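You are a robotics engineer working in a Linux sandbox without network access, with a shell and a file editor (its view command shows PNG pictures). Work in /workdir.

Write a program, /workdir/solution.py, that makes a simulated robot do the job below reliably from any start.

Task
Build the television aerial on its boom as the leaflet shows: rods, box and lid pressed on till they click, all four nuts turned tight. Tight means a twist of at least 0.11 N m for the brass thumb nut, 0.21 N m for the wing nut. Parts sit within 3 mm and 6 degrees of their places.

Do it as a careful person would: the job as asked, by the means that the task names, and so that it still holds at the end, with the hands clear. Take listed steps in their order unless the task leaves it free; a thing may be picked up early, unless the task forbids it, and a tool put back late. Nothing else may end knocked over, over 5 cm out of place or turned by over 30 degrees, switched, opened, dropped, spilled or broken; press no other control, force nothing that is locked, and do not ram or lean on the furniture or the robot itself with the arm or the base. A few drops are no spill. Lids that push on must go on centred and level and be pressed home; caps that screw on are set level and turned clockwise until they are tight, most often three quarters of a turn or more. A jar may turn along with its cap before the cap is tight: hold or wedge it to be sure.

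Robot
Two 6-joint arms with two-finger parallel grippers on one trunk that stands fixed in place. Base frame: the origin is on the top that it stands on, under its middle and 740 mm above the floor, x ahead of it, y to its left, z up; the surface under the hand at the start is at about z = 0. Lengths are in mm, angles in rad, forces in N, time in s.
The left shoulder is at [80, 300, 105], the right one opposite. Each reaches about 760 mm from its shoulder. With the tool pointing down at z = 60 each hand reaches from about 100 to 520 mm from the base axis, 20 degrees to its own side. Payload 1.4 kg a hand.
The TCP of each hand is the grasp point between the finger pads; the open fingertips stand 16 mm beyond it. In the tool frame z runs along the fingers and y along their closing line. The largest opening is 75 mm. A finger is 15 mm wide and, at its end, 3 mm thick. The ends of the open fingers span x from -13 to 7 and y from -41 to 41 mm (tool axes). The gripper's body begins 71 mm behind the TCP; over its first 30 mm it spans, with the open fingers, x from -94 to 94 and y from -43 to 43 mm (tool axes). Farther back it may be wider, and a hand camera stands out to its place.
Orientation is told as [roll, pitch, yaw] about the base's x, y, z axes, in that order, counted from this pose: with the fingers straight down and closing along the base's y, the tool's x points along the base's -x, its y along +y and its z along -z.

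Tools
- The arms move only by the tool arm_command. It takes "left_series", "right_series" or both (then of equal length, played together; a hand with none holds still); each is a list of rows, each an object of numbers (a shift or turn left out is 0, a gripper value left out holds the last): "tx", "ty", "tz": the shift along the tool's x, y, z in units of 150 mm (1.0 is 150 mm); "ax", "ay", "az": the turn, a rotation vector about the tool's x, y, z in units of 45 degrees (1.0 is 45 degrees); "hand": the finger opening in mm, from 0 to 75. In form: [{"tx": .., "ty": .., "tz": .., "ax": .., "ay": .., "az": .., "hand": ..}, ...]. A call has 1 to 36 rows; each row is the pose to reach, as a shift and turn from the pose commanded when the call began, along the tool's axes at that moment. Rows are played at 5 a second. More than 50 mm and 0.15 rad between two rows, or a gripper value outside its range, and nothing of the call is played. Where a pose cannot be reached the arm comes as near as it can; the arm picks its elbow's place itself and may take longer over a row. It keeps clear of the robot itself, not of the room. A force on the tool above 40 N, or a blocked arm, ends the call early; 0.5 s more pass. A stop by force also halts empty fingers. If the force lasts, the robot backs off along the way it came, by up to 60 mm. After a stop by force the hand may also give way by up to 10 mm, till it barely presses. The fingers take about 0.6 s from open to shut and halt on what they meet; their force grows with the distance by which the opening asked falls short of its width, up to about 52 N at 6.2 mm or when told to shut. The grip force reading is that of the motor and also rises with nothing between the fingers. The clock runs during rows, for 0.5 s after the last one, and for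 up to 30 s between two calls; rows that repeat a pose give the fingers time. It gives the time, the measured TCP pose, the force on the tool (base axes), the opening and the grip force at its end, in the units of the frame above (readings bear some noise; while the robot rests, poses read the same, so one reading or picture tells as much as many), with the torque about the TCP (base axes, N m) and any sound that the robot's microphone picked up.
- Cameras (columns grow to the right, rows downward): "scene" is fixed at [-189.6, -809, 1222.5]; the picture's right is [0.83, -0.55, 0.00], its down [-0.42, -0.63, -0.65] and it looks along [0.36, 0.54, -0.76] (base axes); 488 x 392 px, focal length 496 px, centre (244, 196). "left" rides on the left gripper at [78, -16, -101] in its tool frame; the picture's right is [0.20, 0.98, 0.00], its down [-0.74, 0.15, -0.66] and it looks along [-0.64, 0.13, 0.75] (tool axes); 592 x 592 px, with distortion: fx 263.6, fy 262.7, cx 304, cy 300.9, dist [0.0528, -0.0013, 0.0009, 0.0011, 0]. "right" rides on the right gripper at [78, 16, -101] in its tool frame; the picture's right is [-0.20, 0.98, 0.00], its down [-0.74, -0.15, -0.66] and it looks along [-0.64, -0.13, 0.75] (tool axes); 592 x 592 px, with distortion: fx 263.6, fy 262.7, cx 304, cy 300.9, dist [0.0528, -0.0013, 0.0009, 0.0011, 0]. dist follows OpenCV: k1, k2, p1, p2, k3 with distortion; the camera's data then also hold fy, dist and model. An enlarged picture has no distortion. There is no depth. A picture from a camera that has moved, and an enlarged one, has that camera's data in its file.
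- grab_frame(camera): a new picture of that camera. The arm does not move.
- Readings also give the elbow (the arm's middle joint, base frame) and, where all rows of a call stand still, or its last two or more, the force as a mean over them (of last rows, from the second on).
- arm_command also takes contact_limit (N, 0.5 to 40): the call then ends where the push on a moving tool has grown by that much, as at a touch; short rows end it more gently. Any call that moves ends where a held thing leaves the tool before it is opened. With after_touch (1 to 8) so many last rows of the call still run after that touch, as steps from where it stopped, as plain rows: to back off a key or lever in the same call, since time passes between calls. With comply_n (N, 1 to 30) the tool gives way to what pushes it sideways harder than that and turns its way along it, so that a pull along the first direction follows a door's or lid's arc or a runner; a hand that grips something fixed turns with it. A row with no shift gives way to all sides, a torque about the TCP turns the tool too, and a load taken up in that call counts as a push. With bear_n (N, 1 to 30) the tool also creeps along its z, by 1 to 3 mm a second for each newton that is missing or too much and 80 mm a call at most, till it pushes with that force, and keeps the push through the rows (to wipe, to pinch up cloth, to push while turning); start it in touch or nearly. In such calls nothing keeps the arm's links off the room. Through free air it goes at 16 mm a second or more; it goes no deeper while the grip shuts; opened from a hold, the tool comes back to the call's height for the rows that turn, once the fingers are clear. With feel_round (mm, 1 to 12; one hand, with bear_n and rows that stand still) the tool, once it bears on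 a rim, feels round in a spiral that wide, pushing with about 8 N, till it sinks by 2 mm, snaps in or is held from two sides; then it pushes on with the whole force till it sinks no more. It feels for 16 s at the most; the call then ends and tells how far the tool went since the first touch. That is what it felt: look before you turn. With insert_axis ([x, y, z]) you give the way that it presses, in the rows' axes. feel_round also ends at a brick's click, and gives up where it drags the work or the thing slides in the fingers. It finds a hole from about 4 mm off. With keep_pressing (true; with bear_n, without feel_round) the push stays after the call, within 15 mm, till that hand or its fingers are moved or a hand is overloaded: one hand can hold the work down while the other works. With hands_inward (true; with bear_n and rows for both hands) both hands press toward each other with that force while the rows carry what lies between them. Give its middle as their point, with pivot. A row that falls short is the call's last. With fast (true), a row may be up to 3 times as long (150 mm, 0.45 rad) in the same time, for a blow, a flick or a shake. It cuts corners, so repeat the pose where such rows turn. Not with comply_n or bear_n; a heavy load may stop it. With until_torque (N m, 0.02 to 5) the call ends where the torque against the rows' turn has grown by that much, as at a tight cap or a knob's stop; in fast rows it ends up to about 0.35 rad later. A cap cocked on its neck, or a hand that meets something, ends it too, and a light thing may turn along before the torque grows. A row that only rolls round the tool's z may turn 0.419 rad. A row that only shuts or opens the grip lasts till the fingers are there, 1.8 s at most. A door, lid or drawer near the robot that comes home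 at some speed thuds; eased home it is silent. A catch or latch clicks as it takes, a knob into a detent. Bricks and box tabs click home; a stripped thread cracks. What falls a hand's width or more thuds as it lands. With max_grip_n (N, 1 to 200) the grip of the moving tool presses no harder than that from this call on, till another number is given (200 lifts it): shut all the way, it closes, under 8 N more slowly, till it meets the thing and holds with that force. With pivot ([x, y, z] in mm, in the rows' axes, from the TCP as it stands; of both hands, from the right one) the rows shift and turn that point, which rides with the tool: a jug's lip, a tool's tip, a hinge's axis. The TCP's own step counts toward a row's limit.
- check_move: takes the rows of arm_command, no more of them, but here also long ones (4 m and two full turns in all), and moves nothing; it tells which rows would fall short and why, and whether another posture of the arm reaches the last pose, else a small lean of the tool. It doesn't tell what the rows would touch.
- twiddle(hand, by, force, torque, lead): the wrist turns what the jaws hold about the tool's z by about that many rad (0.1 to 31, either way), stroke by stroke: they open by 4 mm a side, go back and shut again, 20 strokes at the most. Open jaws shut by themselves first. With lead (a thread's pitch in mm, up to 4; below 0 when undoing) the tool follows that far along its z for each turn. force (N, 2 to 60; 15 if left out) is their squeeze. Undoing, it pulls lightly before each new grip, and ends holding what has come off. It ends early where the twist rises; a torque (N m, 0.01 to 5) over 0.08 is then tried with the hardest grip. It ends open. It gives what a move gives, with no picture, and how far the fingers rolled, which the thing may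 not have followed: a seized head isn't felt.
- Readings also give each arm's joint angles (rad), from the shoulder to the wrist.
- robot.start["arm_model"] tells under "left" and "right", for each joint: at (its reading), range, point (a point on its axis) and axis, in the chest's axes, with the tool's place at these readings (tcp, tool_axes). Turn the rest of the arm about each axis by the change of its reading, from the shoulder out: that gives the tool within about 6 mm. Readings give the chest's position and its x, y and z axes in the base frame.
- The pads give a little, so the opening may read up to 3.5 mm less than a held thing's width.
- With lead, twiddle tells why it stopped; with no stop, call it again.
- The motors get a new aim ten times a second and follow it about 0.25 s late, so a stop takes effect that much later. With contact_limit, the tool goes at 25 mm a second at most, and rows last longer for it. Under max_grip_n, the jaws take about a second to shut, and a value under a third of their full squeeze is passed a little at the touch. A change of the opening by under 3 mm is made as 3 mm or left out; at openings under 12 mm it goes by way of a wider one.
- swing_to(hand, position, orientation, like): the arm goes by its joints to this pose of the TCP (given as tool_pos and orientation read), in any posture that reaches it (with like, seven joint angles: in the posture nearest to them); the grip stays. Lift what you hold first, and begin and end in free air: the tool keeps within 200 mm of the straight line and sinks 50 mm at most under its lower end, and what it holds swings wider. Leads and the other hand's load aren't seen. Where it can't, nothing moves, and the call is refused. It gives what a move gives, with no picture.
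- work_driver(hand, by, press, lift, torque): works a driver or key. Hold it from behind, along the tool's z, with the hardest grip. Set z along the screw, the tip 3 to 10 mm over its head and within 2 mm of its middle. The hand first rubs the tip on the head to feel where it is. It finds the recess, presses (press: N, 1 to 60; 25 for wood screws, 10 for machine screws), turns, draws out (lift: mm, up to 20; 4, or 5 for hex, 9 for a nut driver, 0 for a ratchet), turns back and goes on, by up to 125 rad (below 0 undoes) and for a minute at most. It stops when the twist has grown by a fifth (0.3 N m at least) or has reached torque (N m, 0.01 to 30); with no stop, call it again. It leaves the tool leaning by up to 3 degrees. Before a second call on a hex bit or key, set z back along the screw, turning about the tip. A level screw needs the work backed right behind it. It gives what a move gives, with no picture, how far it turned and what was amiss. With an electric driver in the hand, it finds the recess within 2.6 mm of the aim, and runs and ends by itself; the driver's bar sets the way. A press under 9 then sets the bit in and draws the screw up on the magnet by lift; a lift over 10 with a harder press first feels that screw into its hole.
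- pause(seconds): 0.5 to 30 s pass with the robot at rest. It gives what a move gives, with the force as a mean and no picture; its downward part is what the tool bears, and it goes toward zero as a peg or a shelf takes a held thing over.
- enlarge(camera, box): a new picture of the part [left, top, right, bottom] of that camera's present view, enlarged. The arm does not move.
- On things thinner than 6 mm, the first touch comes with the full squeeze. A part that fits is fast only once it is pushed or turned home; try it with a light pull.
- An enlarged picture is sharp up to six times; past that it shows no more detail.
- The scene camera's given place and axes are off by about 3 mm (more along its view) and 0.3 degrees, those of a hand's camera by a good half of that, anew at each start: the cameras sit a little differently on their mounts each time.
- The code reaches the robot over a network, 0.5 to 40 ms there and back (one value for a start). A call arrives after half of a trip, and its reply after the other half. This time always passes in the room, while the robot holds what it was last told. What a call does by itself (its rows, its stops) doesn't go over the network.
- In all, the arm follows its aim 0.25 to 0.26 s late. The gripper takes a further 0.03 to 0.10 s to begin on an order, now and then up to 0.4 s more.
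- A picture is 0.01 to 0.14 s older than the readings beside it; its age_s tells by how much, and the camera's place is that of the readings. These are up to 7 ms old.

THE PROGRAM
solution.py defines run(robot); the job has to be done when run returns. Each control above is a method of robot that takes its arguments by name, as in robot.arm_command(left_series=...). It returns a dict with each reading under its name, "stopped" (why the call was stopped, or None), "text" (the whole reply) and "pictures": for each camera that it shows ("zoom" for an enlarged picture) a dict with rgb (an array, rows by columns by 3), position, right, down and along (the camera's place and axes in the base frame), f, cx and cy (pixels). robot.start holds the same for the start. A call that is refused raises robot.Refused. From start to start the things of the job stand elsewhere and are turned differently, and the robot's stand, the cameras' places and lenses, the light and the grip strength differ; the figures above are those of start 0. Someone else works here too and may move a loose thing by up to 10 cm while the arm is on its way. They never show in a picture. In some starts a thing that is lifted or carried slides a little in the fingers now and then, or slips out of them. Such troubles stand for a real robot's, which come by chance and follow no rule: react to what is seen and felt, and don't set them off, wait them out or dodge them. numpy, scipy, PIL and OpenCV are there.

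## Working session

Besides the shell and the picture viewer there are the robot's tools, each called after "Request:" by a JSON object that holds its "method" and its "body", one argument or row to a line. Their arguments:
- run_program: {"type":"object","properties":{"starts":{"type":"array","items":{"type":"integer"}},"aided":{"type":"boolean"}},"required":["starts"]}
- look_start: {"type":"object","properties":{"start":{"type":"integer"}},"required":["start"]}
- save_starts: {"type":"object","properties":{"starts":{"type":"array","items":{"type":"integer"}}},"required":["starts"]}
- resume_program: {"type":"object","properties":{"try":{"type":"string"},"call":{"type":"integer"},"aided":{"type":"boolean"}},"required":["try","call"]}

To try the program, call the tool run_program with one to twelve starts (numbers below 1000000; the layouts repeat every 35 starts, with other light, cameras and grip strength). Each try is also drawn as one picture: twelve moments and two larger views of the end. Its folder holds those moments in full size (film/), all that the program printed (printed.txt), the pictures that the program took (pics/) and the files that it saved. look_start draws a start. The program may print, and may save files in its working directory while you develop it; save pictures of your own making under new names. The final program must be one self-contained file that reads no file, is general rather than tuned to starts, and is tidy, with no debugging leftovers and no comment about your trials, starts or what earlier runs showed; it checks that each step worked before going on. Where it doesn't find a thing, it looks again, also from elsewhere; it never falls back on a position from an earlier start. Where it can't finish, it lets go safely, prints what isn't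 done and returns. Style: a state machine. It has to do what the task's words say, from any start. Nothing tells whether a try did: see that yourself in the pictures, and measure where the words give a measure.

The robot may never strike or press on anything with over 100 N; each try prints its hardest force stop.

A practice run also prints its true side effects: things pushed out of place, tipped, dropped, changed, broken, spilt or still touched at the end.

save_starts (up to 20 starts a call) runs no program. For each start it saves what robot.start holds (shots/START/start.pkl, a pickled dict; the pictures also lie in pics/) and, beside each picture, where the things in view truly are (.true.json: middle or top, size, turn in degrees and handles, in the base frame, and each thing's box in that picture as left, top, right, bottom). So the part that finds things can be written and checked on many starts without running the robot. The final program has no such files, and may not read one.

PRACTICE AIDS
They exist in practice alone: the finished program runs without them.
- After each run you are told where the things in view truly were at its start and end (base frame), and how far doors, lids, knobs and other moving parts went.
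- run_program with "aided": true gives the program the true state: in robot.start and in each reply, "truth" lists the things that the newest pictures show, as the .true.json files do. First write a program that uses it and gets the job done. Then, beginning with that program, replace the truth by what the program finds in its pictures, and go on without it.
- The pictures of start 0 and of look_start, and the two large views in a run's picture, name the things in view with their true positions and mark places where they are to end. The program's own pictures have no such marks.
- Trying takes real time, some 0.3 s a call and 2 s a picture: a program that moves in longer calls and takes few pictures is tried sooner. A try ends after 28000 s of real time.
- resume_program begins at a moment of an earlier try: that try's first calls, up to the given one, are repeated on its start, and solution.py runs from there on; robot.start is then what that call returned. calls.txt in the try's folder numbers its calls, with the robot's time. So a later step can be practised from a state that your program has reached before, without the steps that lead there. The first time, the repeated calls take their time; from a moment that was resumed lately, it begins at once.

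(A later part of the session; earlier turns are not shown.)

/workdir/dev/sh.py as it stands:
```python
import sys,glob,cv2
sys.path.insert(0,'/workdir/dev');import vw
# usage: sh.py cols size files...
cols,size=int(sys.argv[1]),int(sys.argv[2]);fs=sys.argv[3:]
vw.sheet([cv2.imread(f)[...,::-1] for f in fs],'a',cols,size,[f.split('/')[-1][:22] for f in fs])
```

Request:
{"method": "run_program", "body": {
  "starts": [140,143,146,149,151,153,155,158,162,163,167,171]
}}

```text
start 140: the program ran to its end; ended at 3045 s after 1796 calls; force stops 0; side effects: none; picture: runs/058_start140/film.png
truly, at the start (base frame, mm): folded dipole middle [476.0, 504.0, 11.0], turned -149.0 degrees; matching board middle [478.0, 52.0, 7.0], turned -87.0 degrees; mast clamp block middle [227.0, 440.0, 11.0], turned 176.0 degrees; mast clamp strap middle [687.0, 407.0, 8.0], turned 54.0 degrees; short aerial rod middle [195.0, -409.0, 8.0], turned 138.0 degrees; short aerial rod middle [196.0, -222.0, 8.0], turned -12.0 degrees; short aerial rod middle [444.0, -271.0, 8.0], turned 22.0 degrees; short aerial rod middle [582.0, -336.0, 8.0], turned 149.0 degrees; short aerial rod middle [331.0, -394.0, 8.0], turned 36.0 degrees; short aerial rod middle [587.0, -437.0, 8.0], turned -104.0 degrees; short aerial rod middle [184.0, 0.0, 8.0], turned -176.0 degrees; short aerial rod middle [416.0, -127.0, 8.0], turned -11.0 degrees; long reflector rod middle [160.0, 204.0, 8.0], turned -6.0 degrees; junction box base middle [457.0, 291.0, 19.0], turned -83.0 degrees; brass thumb nut middle [258.0, -124.0, 9.0], turned -39.0 degrees; brass thumb nut middle [484.0, -77.0, 9.0], turned 167.0 degrees
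truly, at the end (base frame, mm): folded dipole middle [330.0, 130.0, 45.0], turned -90.0 degrees; mast clamp block middle [330.0, 257.0, 42.0], turned 90.0 degrees; mast clamp strap middle [330.0, 257.0, 61.0], turned -90.0 degrees; short aerial rod middle [330.0, -155.0, 34.0], turned -90.0 degrees; short aerial rod middle [330.0, -26.0, 34.0], turned -90.0 degrees; short aerial rod middle [330.0, -69.0, 34.0], turned 90.0 degrees; short aerial rod middle [330.0, -198.0, 34.0], turned 89.0 degrees; short aerial rod middle [330.0, -241.0, 34.0], turned -90.0 degrees; short aerial rod middle [330.0, 60.0, 34.0], turned -89.0 degrees; short aerial rod middle [330.0, 17.0, 34.0], turned 90.0 degrees; long reflector rod middle [330.0, 191.0, 34.0], turned -90.0 degrees; junction box lid middle [330.0, 112.0, 53.0], turned -90.0 degrees; wing nut middle [330.0, 283.0, 68.0], turned 171.0 degrees; wing nut middle [330.0, 231.0, 68.0], turned 159.0 degrees; tuner module middle [287.0, -658.0, 31.0], turned -90.0 degrees; red plug-in module middle [347.0, -658.0, 32.0], turned -90.0 degrees
The aerial is built.

start 143: the program ran to its end; ended at 3069 s after 1856 calls; force stops 0; side effects: none; picture: runs/058_start143/film.png
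truly, at the start (base frame, mm): folded dipole middle [485.0, 736.0, 11.0], turned -108.0 degrees; matching board middle [464.0, 370.0, 7.0], turned -105.0 degrees; mast clamp block middle [630.0, 640.0, 11.0], turned -5.0 degrees; mast clamp strap middle [246.0, 491.0, 8.0], turned 68.0 degrees; short aerial rod middle [421.0, 155.0, 8.0], turned 6.0 degrees; short aerial rod middle [109.0, -40.0, 8.0], turned -28.0 degrees; short aerial rod middle [154.0, 89.0, 8.0], turned 115.0 degrees; short aerial rod middle [377.0, -94.0, 8.0], turned 70.0 degrees; short aerial rod middle [580.0, -109.0, 8.0], turned -38.0 degrees; short aerial rod middle [369.0, -6.0, 8.0], turned -80.0 degrees; short aerial rod middle [242.0, 231.0, 8.0], turned -177.0 degrees; short aerial rod middle [511.0, 32.0, 14.0], turned -31.0 degrees; long reflector rod middle [168.0, 669.0, 8.0], turned -25.0 degrees; junction box base middle [421.0, 549.0, 19.0], turned 23.0 degrees; brass thumb nut middle [396.0, 272.0, 9.0], turned 90.0 degrees; brass thumb nut middle [200.0, 293.0, 9.0], turned -43.0 degrees
truly, at the end (base frame, mm): folded dipole middle [330.0, 430.0, 45.0], turned -92.0 degrees; mast clamp block middle [330.0, 556.0, 42.0], turned 90.0 degrees; mast clamp strap middle [330.0, 556.0, 61.0], turned 90.0 degrees; short aerial rod middle [330.0, 317.0, 34.0], turned -90.0 degrees; short aerial rod middle [330.0, 102.0, 34.0], turned -90.0 degrees; short aerial rod middle [330.0, 274.0, 34.0], turned 90.0 degrees; short aerial rod middle [330.0, 145.0, 34.0], turned -90.0 degrees; short aerial rod middle [330.0, 59.0, 34.0], turned 90.0 degrees; short aerial rod middle [330.0, 231.0, 34.0], turned 90.0 degrees; short aerial rod middle [330.0, 360.0, 34.0], turned -90.0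 degrees; short aerial rod middle [330.0, 188.0, 34.0], turned 90.0 degrees; long reflector rod middle [330.0, 491.0, 34.0], turned -90.0 degrees; junction box lid middle [330.0, 412.0, 53.0], turned 90.0 degrees
The aerial is built.

start 146: the program ran to its end; ended at 3200 s after 1885 calls; force stops 0; side effects: none; picture: runs/058_start146/film.png
truly, at the start (base frame, mm): folded dipole middle [340.0, 297.0, 15.0], turned 103.0 degrees; matching board middle [541.0, 298.0, 7.0], turned -170.0 degrees; mast clamp block middle [435.0, 75.0, 11.0], turned 132.0 degrees; mast clamp strap middle [537.0, 109.0, 8.0], turned -111.0 degrees; short aerial rod middle [162.0, -90.0, 8.0], turned 31.0 degrees; short aerial rod middle [187.0, -268.0, 8.0], turned 122.0 degrees; short aerial rod middle [430.0, -312.0, 8.0], turned -129.0 degrees; short aerial rod middle [490.0, -571.0, 8.0], turned 96.0 degrees; short aerial rod middle [201.0, -448.0, 8.0], turned -123.0 degrees; short aerial rod middle [578.0, -409.0, 8.0], turned -16.0 degrees; short aerial rod middle [448.0, -425.0, 8.0], turned 109.0 degrees; short aerial rod middle [517.0, -302.0, 14.0], turned 3.0 degrees; long reflector rod middle [412.0, 376.0, 8.0], turned -92.0 degrees; junction box base middle [421.0, 179.0, 19.0], turned 120.0 degrees; junction box lid middle [503.0, -51.0, 18.0], turned 93.0 degrees; wing nut middle [289.0, -106.0, 6.0], turned 60.0 degrees
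truly, at the end (base frame, mm): folded dipole middle [329.0, 30.0, 45.0], turned -91.0 degrees; mast clamp block middle [329.0, 156.0, 42.0], turned 90.0 degrees; mast clamp strap middle [329.0, 156.0, 61.0], turned 90.0 degrees; short aerial rod middle [330.0, -40.0, 34.0], turned 90.0 degrees; short aerial rod middle [330.0, -83.0, 34.0], turned 90.0 degrees; short aerial rod middle [330.0, -126.0, 34.0], turned -90.0 degrees; short aerial rod middle [330.0, -341.0, 34.0], turned -90.0 degrees; short aerial rod middle [330.0, -255.0, 34.0], turned 90.0 degrees; short aerial rod middle [330.0, -298.0, 34.0], turned -91.0 degrees; short aerial rod middle [330.0, -212.0, 34.0], turned -90.0 degrees; short aerial rod middle [330.0, -169.0, 34.0], turned -90.0 degrees; long reflector rod middle [330.0, 91.0, 34.0], turned 89.0 degrees; junction box lid middle [330.0, 12.0, 53.0], turned -90.0 degrees; wing nut middle [330.0, 183.0, 68.0], turned -31.0 degrees; wing nut middle [330.0, 131.0, 68.0], turned -40.0 degrees; yellow plug-in module middle [287.0, -672.0, 32.0], turned -90.0 degrees
pick: the strap is no longer under the hand
The aerial is built.

start 149: the program ran to its end; ended at 3329 s after 1931 calls; force stops 0; side effects: none; picture: runs/058_start149/film.png
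truly, at the start (base frame, mm): folded dipole middle [248.0, 252.0, 11.0], turned -20.0 degrees; matching board middle [487.0, 100.0, 7.0], turned -92.0 degrees; mast clamp block middle [687.0, 575.0, 11.0], turned -94.0 degrees; mast clamp strap middle [548.0, 672.0, 8.0], turned -118.0 degrees; short aerial rod middle [140.0, -186.0, 8.0], turned -103.0 degrees; short aerial rod middle [307.0, -183.0, 8.0], turned -1.0 degrees; short aerial rod middle [177.0, 86.0, 8.0], turned -95.0 degrees; short aerial rod middle [130.0, -102.0, 8.0], turned 83.0 degrees; short aerial rod middle [619.0, -47.0, 8.0], turned 76.0 degrees; short aerial rod middle [401.0, -166.0, 8.0], turned -34.0 degrees; short aerial rod middle [170.0, -22.0, 8.0], turned 104.0 degrees; short aerial rod middle [456.0, 248.0, 8.0], turned -175.0 degrees; long reflector rod middle [181.0, 580.0, 8.0], turned -73.0 degrees; junction box base middle [469.0, 536.0, 19.0], turned -153.0 degrees; brass thumb nut middle [196.0, 400.0, 9.0], turned 71.0 degrees; brass thumb nut middle [368.0, 304.0, 9.0], turned 95.0 degrees
truly, at the end (base frame, mm): folded dipole middle [329.0, 331.0, 45.0], turned -90.0 degrees; mast clamp block middle [329.0, 458.0, 42.0], turned 90.0 degrees; mast clamp strap middle [330.0, 456.0, 61.0], turned -90.0 degrees; short aerial rod middle [330.0, 2.0, 34.0], turned -90.0 degrees; short aerial rod middle [330.0, 45.0, 34.0], turned 90.0 degrees; short aerial rod middle [330.0, 217.0, 34.0], turned 90.0 degrees; short aerial rod middle [330.0, 131.0, 34.0], turned 91.0 degrees; short aerial rod middle [330.0, -41.0, 34.0], turned 90.0 degrees; short aerial rod middle [330.0, 88.0, 34.0], turned 90.0 degrees; short aerial rod middle [330.0, 174.0, 34.0], turned 90.0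 degrees; short aerial rod middle [330.0, 260.0, 34.0], turned 91.0 degrees; long reflector rod middle [330.0, 391.0, 34.0], turned 91.0 degrees; junction box lid middle [330.0, 312.0, 53.0], turned -90.0 degrees; tuner module middle [287.0, -458.0, 31.0], turned -90.0 degrees; red plug-in module middle [347.0, -458.0, 32.0], turned -90.0 degrees; yellow plug-in module middle [287.0, -372.0, 32.0], turned -90.0 degrees
The aerial is built.

start 151: the program ran to its end; ended at 3510 s after 2255 calls; force stops 0; side effects: none; picture: runs/058_start151/film.png
truly, at the start (base frame, mm): folded dipole middle [355.0, 268.0, 20.0], turned -90.0 degrees; matching board middle [426.0, -187.0, 7.0], turned -56.0 degrees; mast clamp block middle [513.0, 412.0, 11.0], turned -177.0 degrees; mast clamp strap middle [709.0, 367.0, 8.0], turned -21.0 degrees; short aerial rod middle [145.0, -492.0, 8.0], turned 94.0 degrees; short aerial rod middle [207.0, -229.0, 8.0], turned 168.0 degrees; short aerial rod middle [378.0, -489.0, 8.0], turned -152.0 degrees; short aerial rod middle [600.0, -425.0, 8.0], turned -117.0 degrees; short aerial rod middle [451.0, -324.0, 8.0], turned 11.0 degrees; short aerial rod middle [599.0, -577.0, 8.0], turned -171.0 degrees; short aerial rod middle [507.0, -177.0, 8.0], turned -176.0 degrees; short aerial rod middle [650.0, -354.0, 8.0], turned 88.0 degrees; long reflector rod middle [496.0, 347.0, 8.0], turned 84.0 degrees; junction box base middle [544.0, 205.0, 19.0], turned -141.0 degrees; brass thumb nut middle [456.0, -25.0, 9.0], turned 138.0 degrees; brass thumb nut middle [402.0, -104.0, 9.0], turned 28.0 degrees
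truly, at the end (base frame, mm): folded dipole middle [330.0, 30.0, 45.0], turned -90.0 degrees; mast clamp block middle [330.0, 156.0, 42.0], turned 90.0 degrees; mast clamp strap middle [330.0, 157.0, 61.0], turned -90.0 degrees; short aerial rod middle [330.0, -212.0, 34.0], turned -90.0 degrees; short aerial rod middle [330.0, -83.0, 34.0], turned -90.0 degrees; short aerial rod middle [330.0, -169.0, 34.0], turned -90.0 degrees; short aerial rod middle [330.0, -298.0, 34.0], turned -91.0 degrees; short aerial rod middle [330.0, -126.0, 34.0], turned 90.0 degrees; short aerial rod middle [330.0, -341.0, 34.0], turned 90.0 degrees; short aerial rod middle [330.0, -40.0, 34.0], turned 91.0 degrees; short aerial rod middle [330.0, -255.0, 34.0], turned -91.0 degrees; long reflector rod middle [330.0, 91.0, 34.0], turned 89.0 degrees; junction box lid middle [330.0, 12.0, 53.0], turned -90.0 degrees; yellow plug-in module middle [287.0, -672.0, 32.0], turned -90.0 degrees; tuner module middle [287.0, -758.0, 31.0], turned -90.0 degrees; white plug-in module middle [347.0, -672.0, 32.0], turned -90.0 degrees
pick: the fingers did not shut on the wing nut
fit: the boom does not show under the hand
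pick: the fingers did not shut on the rod
pick: the fingers did not shut on the rod
pick: the fingers did not shut on the rod
The aerial is built.

start 153: the program ran to its end; ended at 3120 s after 1882 calls; force stops 0; side effects: none; picture: runs/058_start153/film.png
truly, at the start (base frame, mm): folded dipole middle [150.0, 113.0, 11.0], turned -176.0 degrees; matching board middle [430.0, 102.0, 7.0], turned -41.0 degrees; mast clamp strap middle [500.0, 111.0, 8.0], turned -111.0 degrees; short aerial rod middle [248.0, -440.0, 14.0], turned -14.0 degrees; short aerial rod middle [296.0, -459.0, 14.0], turned -1.0 degrees; short aerial rod middle [632.0, -403.0, 8.0], turned 42.0 degrees; short aerial rod middle [50.0, -449.0, 8.0], turned -85.0 degrees; short aerial rod middle [465.0, -443.0, 8.0], turned -176.0 degrees; short aerial rod middle [444.0, -166.0, 8.0], turned -35.0 degrees; short aerial rod middle [398.0, -431.0, 8.0], turned -178.0 degrees; short aerial rod middle [229.0, -266.0, 8.0], turned -55.0 degrees; long reflector rod middle [457.0, 336.0, 8.0], turned 177.0 degrees; junction box base middle [637.0, 230.0, 19.0], turned 156.0 degrees; brass thumb nut middle [220.0, -54.0, 9.0], turned -76.0 degrees; brass thumb nut middle [506.0, -291.0, 9.0], turned -130.0 degrees; junction box lid middle [229.0, -157.0, 18.0], turned -121.0 degrees
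truly, at the end (base frame, mm): folded dipole middle [330.0, 29.0, 45.0], turned -90.0 degrees; mast clamp block middle [330.0, 157.0, 42.0], turned 90.0 degrees; mast clamp strap middle [330.0, 157.0, 61.0], turned 90.0 degrees; short aerial rod middle [330.0, -169.0, 34.0], turned -90.0 degrees; short aerial rod middle [330.0, -212.0, 34.0], turned 90.0 degrees; short aerial rod middle [330.0, -341.0, 34.0], turned 90.0 degrees; short aerial rod middle [330.0, -298.0, 34.0], turned -90.0 degrees; short aerial rod middle [330.0, -255.0, 34.0], turned -90.0 degrees; short aerial rod middle [330.0, -40.0, 34.0], turned 91.0 degrees; short aerial rod middle [330.0, -126.0, 34.0], turned 89.0 degrees; short aerial rod middle [330.0, -83.0, 34.0], turned 90.0 degrees; long reflector rod middle [330.0, 91.0, 34.0], turned 92.0 degrees; junction box base middle [330.0, 12.0, 39.0], turned 90.0 degrees; junction box lid middle [330.0, 12.0, 53.0], turned 90.0 degrees; wing nut middle [330.0, 183.0, 68.0], turned 142.0 degrees; wing nut middle [330.0, 131.0, 68.0], turned 133.0 degrees
pick: the fingers met something at the thumb nut
fit: a pose is out of reach
The aerial is built.

start 155: the program ran to its end; ended at 3089 s after 1754 calls; force stops 0; side effects: none; picture: runs/058_start155/film.png
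truly, at the start (base frame, mm): folded dipole middle [355.0, 368.0, 20.0], turned -90.0 degrees; matching board middle [198.0, 39.0, 7.0], turned -177.0 degrees; mast clamp block middle [567.0, 265.0, 11.0], turned -155.0 degrees; mast clamp strap middle [515.0, 416.0, 8.0], turned 73.0 degrees; short aerial rod middle [184.0, -163.0, 8.0], turned 153.0 degrees; short aerial rod middle [259.0, -333.0, 8.0], turned 116.0 degrees; short aerial rod middle [368.0, -392.0, 14.0], turned -9.0 degrees; short aerial rod middle [431.0, -147.0, 8.0], turned -93.0 degrees; short aerial rod middle [226.0, -452.0, 8.0], turned 37.0 degrees; short aerial rod middle [505.0, -266.0, 8.0], turned 1.0 degrees; short aerial rod middle [435.0, -286.0, 8.0], turned 12.0 degrees; short aerial rod middle [459.0, -56.0, 8.0], turned 75.0 degrees; long reflector rod middle [414.0, 545.0, 8.0], turned 5.0 degrees; junction box base middle [647.0, 427.0, 19.0], turned 156.0 degrees; junction box lid middle [440.0, 165.0, 18.0], turned 150.0 degrees; wing nut middle [273.0, -157.0, 5.0], turned -30.0 degrees
truly, at the end (base frame, mm): folded dipole middle [330.0, 129.0, 45.0], turned -90.0 degrees; mast clamp strap middle [330.0, 257.0, 61.0], turned 90.0 degrees; short aerial rod middle [330.0, -26.0, 34.0], turned -90.0 degrees; short aerial rod middle [330.0, -112.0, 34.0], turned 89.0 degrees; short aerial rod middle [330.0, -198.0, 34.0], turned -90.0 degrees; short aerial rod middle [330.0, 17.0, 34.0], turned -90.0 degrees; short aerial rod middle [330.0, -241.0, 34.0], turned -90.0 degrees; short aerial rod middle [330.0, -155.0, 34.0], turned 90.0 degrees; short aerial rod middle [330.0, -69.0, 34.0], turned -90.0 degrees; short aerial rod middle [330.0, 60.0, 34.0], turned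 91.0 degrees; long reflector rod middle [330.0, 191.0, 34.0], turned 90.0 degrees; junction box base middle [330.0, 112.0, 39.0], turned 90.0 degrees; junction box lid middle [330.0, 112.0, 53.0], turned -90.0 degrees; yellow plug-in module middle [287.0, -572.0, 32.0], turned -90.0 degrees; tuner module middle [287.0, -658.0, 31.0], turned -90.0 degrees; red plug-in module middle [347.0, -658.0, 32.0], turned -90.0 degrees
fit: a pose is out of reach
put_down: the right arm was stopped on its way: stopped in row 5 (right hand): the held thing left the tool; the commanded pose is now the measured one
The aerial is built.

start 158: the program ran to its end; ended at 2985 s after 1791 calls; force stops 0; side effects: none; picture: runs/058_start158/film.png
truly, at the start (base frame, mm): folded dipole middle [238.0, 190.0, 11.0], turned -7.0 degrees; matching board middle [193.0, 4.0, 7.0], turned -95.0 degrees; mast clamp block middle [422.0, -46.0, 11.0], turned 97.0 degrees; mast clamp strap middle [458.0, 73.0, 8.0], turned -170.0 degrees; short aerial rod middle [300.0, -535.0, 8.0], turned -1.0 degrees; short aerial rod middle [225.0, -382.0, 8.0], turned 48.0 degrees; short aerial rod middle [420.0, -468.0, 8.0], turned 1.0 degrees; short aerial rod middle [495.0, -366.0, 8.0], turned 173.0 degrees; short aerial rod middle [633.0, -392.0, 8.0], turned -27.0 degrees; short aerial rod middle [426.0, -259.0, 8.0], turned -163.0 degrees; short aerial rod middle [264.0, -129.0, 8.0], turned 177.0 degrees; long reflector rod middle [315.0, 411.0, 8.0], turned 60.0 degrees; junction box base middle [512.0, 232.0, 19.0], turned 4.0 degrees; junction box lid middle [174.0, -75.0, 18.0], turned -60.0 degrees; wing nut middle [469.0, 148.0, 5.0], turned -157.0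 degrees; wing nut middle [483.0, -72.0, 5.0], turned 151.0 degrees
truly, at the end (base frame, mm): folded dipole middle [330.0, 29.0, 45.0], turned -90.0 degrees; mast clamp block middle [329.0, 156.0, 42.0], turned 90.0 degrees; mast clamp strap middle [330.0, 156.0, 61.0], turned 90.0 degrees; short aerial rod middle [330.0, -255.0, 34.0], turned -90.0 degrees; short aerial rod middle [330.0, -298.0, 34.0], turned 90.0 degrees; short aerial rod middle [330.0, -126.0, 34.0], turned 89.0 degrees; short aerial rod middle [330.0, -212.0, 34.0], turned -90.0 degrees; short aerial rod middle [330.0, -169.0, 34.0], turned -90.0 degrees; short aerial rod middle [330.0, -341.0, 34.0], turned 90.0 degrees; short aerial rod middle [330.0, -83.0, 34.0], turned -90.0 degrees; short aerial rod middle [330.0, -40.0, 34.0], turned -90.0 degrees; long reflector rod middle [330.0, 91.0, 34.0], turned -90.0 degrees; junction box lid middle [330.0, 12.0, 53.0], turned -90.0 degrees; yellow plug-in module middle [287.0, -672.0, 32.0], turned -90.0 degrees; tuner module middle [287.0, -758.0, 31.0], turned -90.0 degrees; white plug-in module middle [347.0, -672.0, 32.0], turned -90.0 degrees
The aerial is built.

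start 162: the program ran to its end; ended at 2837 s after 1718 calls; force stops 0; side effects: none; picture: runs/058_start162/film.png
truly, at the start (base frame, mm): folded dipole middle [461.0, 62.0, 11.0], turned -86.0 degrees; matching board middle [207.0, -181.0, 7.0], turned 83.0 degrees; mast clamp block middle [421.0, -118.0, 11.0], turned -2.0 degrees; mast clamp strap middle [521.0, -91.0, 8.0], turned 153.0 degrees; short aerial rod middle [57.0, -563.0, 8.0], turned 123.0 degrees; short aerial rod middle [317.0, -589.0, 8.0], turned -1.0 degrees; short aerial rod middle [703.0, -595.0, 8.0], turned 161.0 degrees; short aerial rod middle [157.0, -408.0, 8.0], turned -75.0 degrees; short aerial rod middle [504.0, -600.0, 14.0], turned 23.0 degrees; short aerial rod middle [467.0, -306.0, 8.0], turned -174.0 degrees; short aerial rod middle [406.0, -264.0, 8.0], turned 5.0 degrees; short aerial rod middle [271.0, -313.0, 8.0], turned 11.0 degrees; long reflector rod middle [513.0, 276.0, 8.0], turned 157.0 degrees; junction box base middle [271.0, -66.0, 19.0], turned 13.0 degrees; brass thumb nut middle [542.0, -231.0, 9.0], turned -92.0 degrees; brass thumb nut middle [145.0, -166.0, 9.0], turned -124.0 degrees
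truly, at the end (base frame, mm): folded dipole middle [330.0, -69.0, 45.0], turned -91.0 degrees; mast clamp block middle [329.0, 58.0, 42.0], turned 90.0 degrees; mast clamp strap middle [330.0, 56.0, 61.0], turned -90.0 degrees; short aerial rod middle [57.0, -563.0, 8.0], turned 123.0 degrees; short aerial rod middle [317.0, -589.0, 8.0], turned -1.0 degrees; short aerial rod middle [703.0, -595.0, 8.0], turned 161.0 degrees; short aerial rod middle [157.0, -408.0, 8.0], turned -75.0 degrees; short aerial rod middle [504.0, -600.0, 14.0], turned 23.0 degrees; short aerial rod middle [467.0, -306.0, 8.0], turned -174.0 degrees; short aerial rod middle [406.0, -264.0, 8.0], turned 5.0 degrees; short aerial rod middle [271.0, -313.0, 8.0], turned 11.0 degrees; long reflector rod middle [422.0, 275.0, 14.0], turned 89.0 degrees; junction box lid middle [330.0, -88.0, 53.0], turned -90.0 degrees; yellow plug-in module middle [287.0, -772.0, 32.0], turned -90.0 degrees; white plug-in module middle [347.0, -772.0, 32.0], turned -90.0 degrees; tuner module middle [287.0, -858.0, 31.0], turned -90.0 degrees
pick: a move with the board was stopped: stopped in row 2 (right hand): the held thing left the tool; the commanded pose is now the measured one
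Not done: reflector, rod, rod, rod, rod, rod, rod, rod, rod

start 163: the program ran to its end; ended at 3250 s after 1896 calls; force stops 0; side effects: none; picture: runs/058_start163/film.png
truly, at the start (base frame, mm): folded dipole middle [428.0, 458.0, 11.0], turned 7.0 degrees; matching board middle [332.0, 495.0, 7.0], turned 152.0 degrees; mast clamp block middle [425.0, 717.0, 11.0], turned -89.0 degrees; mast clamp strap middle [500.0, 604.0, 8.0], turned -2.0 degrees; short aerial rod middle [126.0, -56.0, 8.0], turned 151.0 degrees; short aerial rod middle [106.0, -167.0, 8.0], turned 92.0 degrees; short aerial rod middle [44.0, 169.0, 8.0], turned -69.0 degrees; short aerial rod middle [515.0, -175.0, 8.0], turned -178.0 degrees; short aerial rod middle [297.0, -121.0, 8.0], turned -81.0 degrees; short aerial rod middle [413.0, 55.0, 8.0], turned -12.0 degrees; short aerial rod middle [568.0, -60.0, 8.0], turned -85.0 degrees; short aerial rod middle [403.0, 267.0, 8.0], turned -93.0 degrees; long reflector rod middle [167.0, 656.0, 8.0], turned 14.0 degrees; junction box base middle [339.0, 810.0, 19.0], turned -18.0 degrees; brass thumb nut middle [168.0, 261.0, 9.0], turned 155.0 degrees; brass thumb nut middle [511.0, 507.0, 9.0], turned -13.0 degrees
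truly, at the end (base frame, mm): folded dipole middle [280.0, 380.0, 45.0], turned -91.0 degrees; mast clamp block middle [280.0, 507.0, 42.0], turned -90.0 degrees; mast clamp strap middle [280.0, 506.0, 61.0], turned 90.0 degrees; short aerial rod middle [280.0, 181.0, 34.0], turned 91.0 degrees; short aerial rod middle [280.0, 95.0, 34.0], turned -89.0 degrees; short aerial rod middle [280.0, 224.0, 34.0], turned 91.0 degrees; short aerial rod middle [280.0, 9.0, 34.0], turned 92.0 degrees; short aerial rod middle [280.0, 138.0, 34.0], turned 89.0 degrees; short aerial rod middle [280.0, 267.0, 34.0], turned -89.0 degrees; short aerial rod middle [280.0, 52.0, 34.0], turned -90.0 degrees; short aerial rod middle [280.0, 310.0, 34.0], turned -89.0 degrees; long reflector rod middle [280.0, 441.0, 34.0], turned 90.0 degrees; junction box base middle [280.0, 362.0, 39.0], turned -90.0 degrees; junction box lid middle [280.0, 362.0, 53.0], turned 90.0 degrees; wing nut middle [280.0, 481.0, 68.0], turned 33.0 degrees; tuner module middle [237.0, -408.0, 31.0], turned -90.0 degrees
pick: the fingers did not shut on the wing nut
put_down: there is no clear way
pick: the fingers did not shut on the rod
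The aerial is built.

start 167: the program ran to its end; ended at 3634 s after 2052 calls; force stops 0; side effects: none; picture: runs/058_start167/film.png
truly, at the start (base frame, mm): folded dipole middle [432.0, 565.0, 15.0], turned -74.0 degrees; matching board middle [179.0, 419.0, 7.0], turned -125.0 degrees; mast clamp block middle [550.0, 744.0, 11.0], turned -20.0 degrees; mast clamp strap middle [657.0, 571.0, 8.0], turned -20.0 degrees; short aerial rod middle [167.0, -164.0, 8.0], turned 121.0 degrees; short aerial rod middle [450.0, -260.0, 8.0], turned -113.0 degrees; short aerial rod middle [490.0, -46.0, 8.0], turned 8.0 degrees; short aerial rod middle [75.0, 92.0, 8.0], turned -178.0 degrees; short aerial rod middle [674.0, -84.0, 8.0], turned 71.0 degrees; short aerial rod middle [351.0, -130.0, 8.0], turned 68.0 degrees; short aerial rod middle [187.0, 205.0, 8.0], turned 49.0 degrees; short aerial rod middle [466.0, 114.0, 8.0], turned 2.0 degrees; long reflector rod middle [314.0, 752.0, 8.0], turned 131.0 degrees; junction box base middle [674.0, 492.0, 19.0], turned 68.0 degrees; brass thumb nut middle [279.0, 505.0, 9.0], turned 167.0 degrees; junction box lid middle [473.0, 396.0, 18.0], turned -146.0 degrees
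truly, at the end (base frame, mm): folded dipole middle [330.0, 329.0, 45.0], turned -90.0 degrees; mast clamp block middle [330.0, 456.0, 42.0], turned 90.0 degrees; mast clamp strap middle [330.0, 456.0, 61.0], turned 90.0 degrees; short aerial rod middle [330.0, 45.0, 34.0], turned 89.0 degrees; short aerial rod middle [330.0, 2.0, 34.0], turned 89.0 degrees; short aerial rod middle [330.0, 131.0, 34.0], turned 90.0 degrees; short aerial rod middle [330.0, 174.0, 34.0], turned -90.0 degrees; short aerial rod middle [330.0, -41.0, 34.0], turned 89.0 degrees; short aerial rod middle [330.0, 88.0, 34.0], turned 90.0 degrees; short aerial rod middle [330.0, 260.0, 34.0], turned 90.0 degrees; short aerial rod middle [330.0, 217.0, 34.0], turned -90.0 degrees; long reflector rod middle [330.0, 391.0, 34.0], turned 90.0 degrees; junction box lid middle [330.0, 312.0, 53.0], turned 90.0 degrees; wing nut middle [330.0, 483.0, 68.0], turned 25.0 degrees; wing nut middle [330.0, 431.0, 68.0], turned -159.0 degrees; tuner module middle [287.0, -458.0, 31.0], turned -90.0 degrees
The aerial is built.

start 171: the program ran to its end; ended at 3223 s after 1984 calls; force stops 0; side effects: none; picture: runs/058_start171/film.png
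truly, at the start (base frame, mm): folded dipole middle [355.0, 668.0, 20.0], turned -90.0 degrees; matching board middle [261.0, 579.0, 7.0], turned 145.0 degrees; mast clamp block middle [460.0, 602.0, 11.0], turned -167.0 degrees; mast clamp strap middle [388.0, 576.0, 8.0], turned -100.0 degrees; short aerial rod middle [333.0, -76.0, 14.0], turned 17.0 degrees; short aerial rod middle [404.0, -55.0, 8.0], turned 6.0 degrees; short aerial rod middle [116.0, -113.0, 8.0], turned 7.0 degrees; short aerial rod middle [111.0, 119.0, 8.0], turned -162.0 degrees; short aerial rod middle [499.0, -115.0, 8.0], turned 4.0 degrees; short aerial rod middle [609.0, -112.0, 8.0], turned -144.0 degrees; short aerial rod middle [536.0, 43.0, 8.0], turned -104.0 degrees; short aerial rod middle [381.0, 95.0, 8.0], turned 174.0 degrees; long reflector rod middle [371.0, 782.0, 8.0], turned -59.0 degrees; junction box base middle [487.0, 421.0, 19.0], turned -30.0 degrees; brass thumb nut middle [442.0, 307.0, 9.0], turned 163.0 degrees; junction box lid middle [240.0, 438.0, 18.0], turned -20.0 degrees
truly, at the end (base frame, mm): folded dipole middle [330.0, 430.0, 45.0], turned -91.0 degrees; mast clamp block middle [330.0, 557.0, 42.0], turned -90.0 degrees; mast clamp strap middle [330.0, 556.0, 61.0], turned -90.0 degrees; short aerial rod middle [330.0, 188.0, 34.0], turned 90.0 degrees; short aerial rod middle [330.0, 231.0, 34.0], turned 91.0 degrees; short aerial rod middle [330.0, 102.0, 34.0], turned 90.0 degrees; short aerial rod middle [330.0, 317.0, 34.0], turned -89.0 degrees; short aerial rod middle [330.0, 145.0, 34.0], turned -89.0 degrees; short aerial rod middle [330.0, 59.0, 34.0], turned -90.0 degrees; short aerial rod middle [330.0, 274.0, 34.0], turned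 -89.0 degrees; short aerial rod middle [330.0, 360.0, 34.0], turned 91.0 degrees; long reflector rod middle [330.0, 491.0, 34.0], turned 90.0 degrees; junction box lid middle [330.0, 412.0, 53.0], turned -90.0 degrees
pick: the fingers did not shut on the wing nut
The aerial is built.
```

```bash
cd /workdir; md5sum solution.py; cd runs/058_start162; ls pics | grep png | sort -n | tail -130 | tr '\n' ' ' | sed 's/.png//g; s/_zoom/z/g; s/_left/L/g; s/_right/R/g'; echo; cd pics; python /workdir/dev/sh.py 7 220 $(ls *.png | sort -n | tail -105 | awk 'NR%3==0')
```

```text
9000e8318a759fcf4e0e071d4b41c74f  solution.py
1284R 1286z 1291z 1294z 1297z 1299z 1301z 1307z 1312L 1314z 1321z 1325z 1326L 1332L 1334z 1338z 1341z 1342L 1348L 1350z 1354z 1357z 1358L 1364L 1366z 1370z 1373z 1374L 1380L 1382z 1393z 1396z 1397L 1403L 1405z 1409z 1412z 1413L 1419L 1421z 1433z 1436z 1437L 1443L 1445z 1454z 1457z 1458L 1464L 1466z 1473z 1476z 1477L 1483L 1485z 1494z 1497z 1498L 1504L 1506z 1522z 1525z 1526L 1532L 1534z 1543z 1546z 1547L 1553L 1555z 1559z 1562z 1563L 1569L 1571z 1575z 1578z 1579L 1585L 1588z 1595z 1598z 1599L 1605L 1607z 1611z 1614z 1615L 1621L 1623z 1627z 1630z 1631L 1637L 1639z 1646z 1649z 1650L 1656L 1658z 1675z 1678z 1679L 1685L 1687z 1695z 1698z 1699L 1705L 1707z 1717z 1720z 1721L 1727L 1729z 1734z 1737z 1738L 1741z 1742L 1748L 1750z 1760z 1763z 1764L 1770L 1772z 1780z 1783z 1784L 
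```

View /workdir/v/a.jpg

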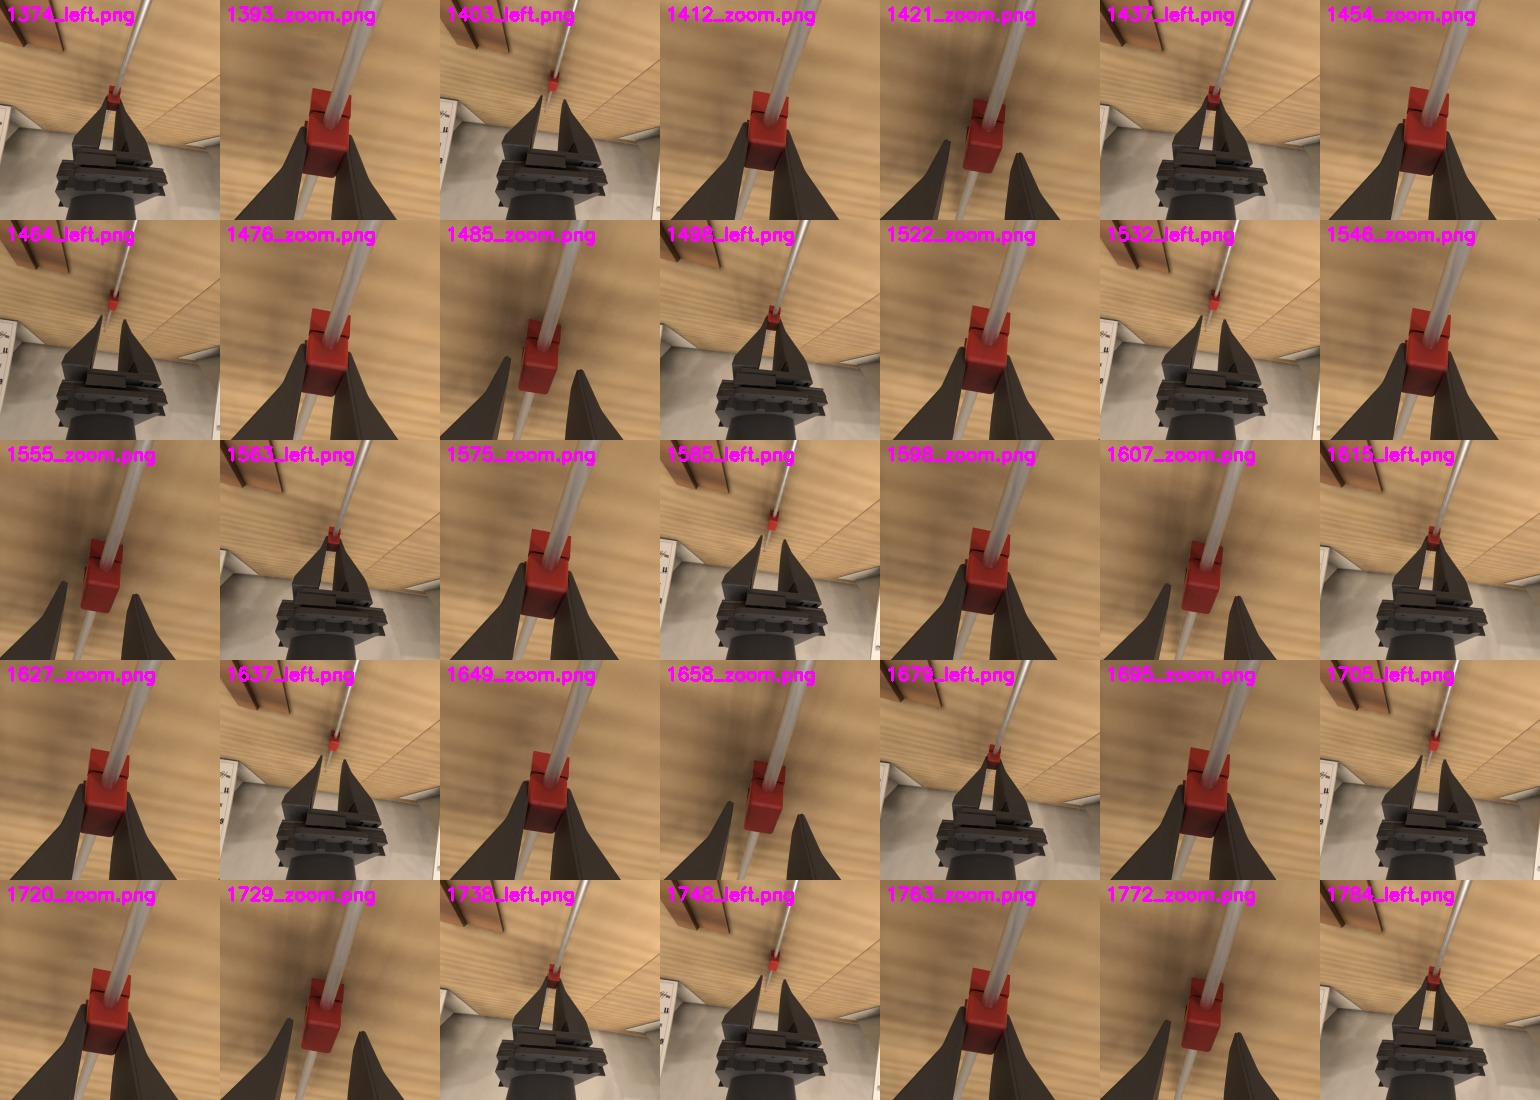

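```bash
cd /workdir; md5sum solution.py; wc -l solution.py src/*.py; ls; ls -d */058* 058* 2>/dev/null
```

```text
9000e8318a759fcf4e0e071d4b41c74f  solution.py
  3047 solution.py
   231 src/a_geom.py
   157 src/b_shapes.py
   278 src/c_vision.py
   327 src/d_arm.py
   156 src/e_room.py
    99 src/f_calib.py
   243 src/g_parts.py
   309 src/h_cell.py
   437 src/i_grasp.py
   232 src/j_hands.py
   171 src/k_mount.py
   117 src/l_screw.py
   290 src/z_job.py
  6094 total
dev
pics
runs
shots
solution.py
src
src_bak1
src_bak10
src_bak2
src_bak3
src_bak4
src_bak5
src_bak6
src_bak7
src_bak8
src_bak9
start0
summary.py
v
runs/058_start140
runs/058_start143
runs/058_start146
runs/058_start149
runs/058_start151
runs/058_start153
runs/058_start155
runs/058_start158
runs/058_start162
runs/058_start163
runs/058_start167
runs/058_start171
```

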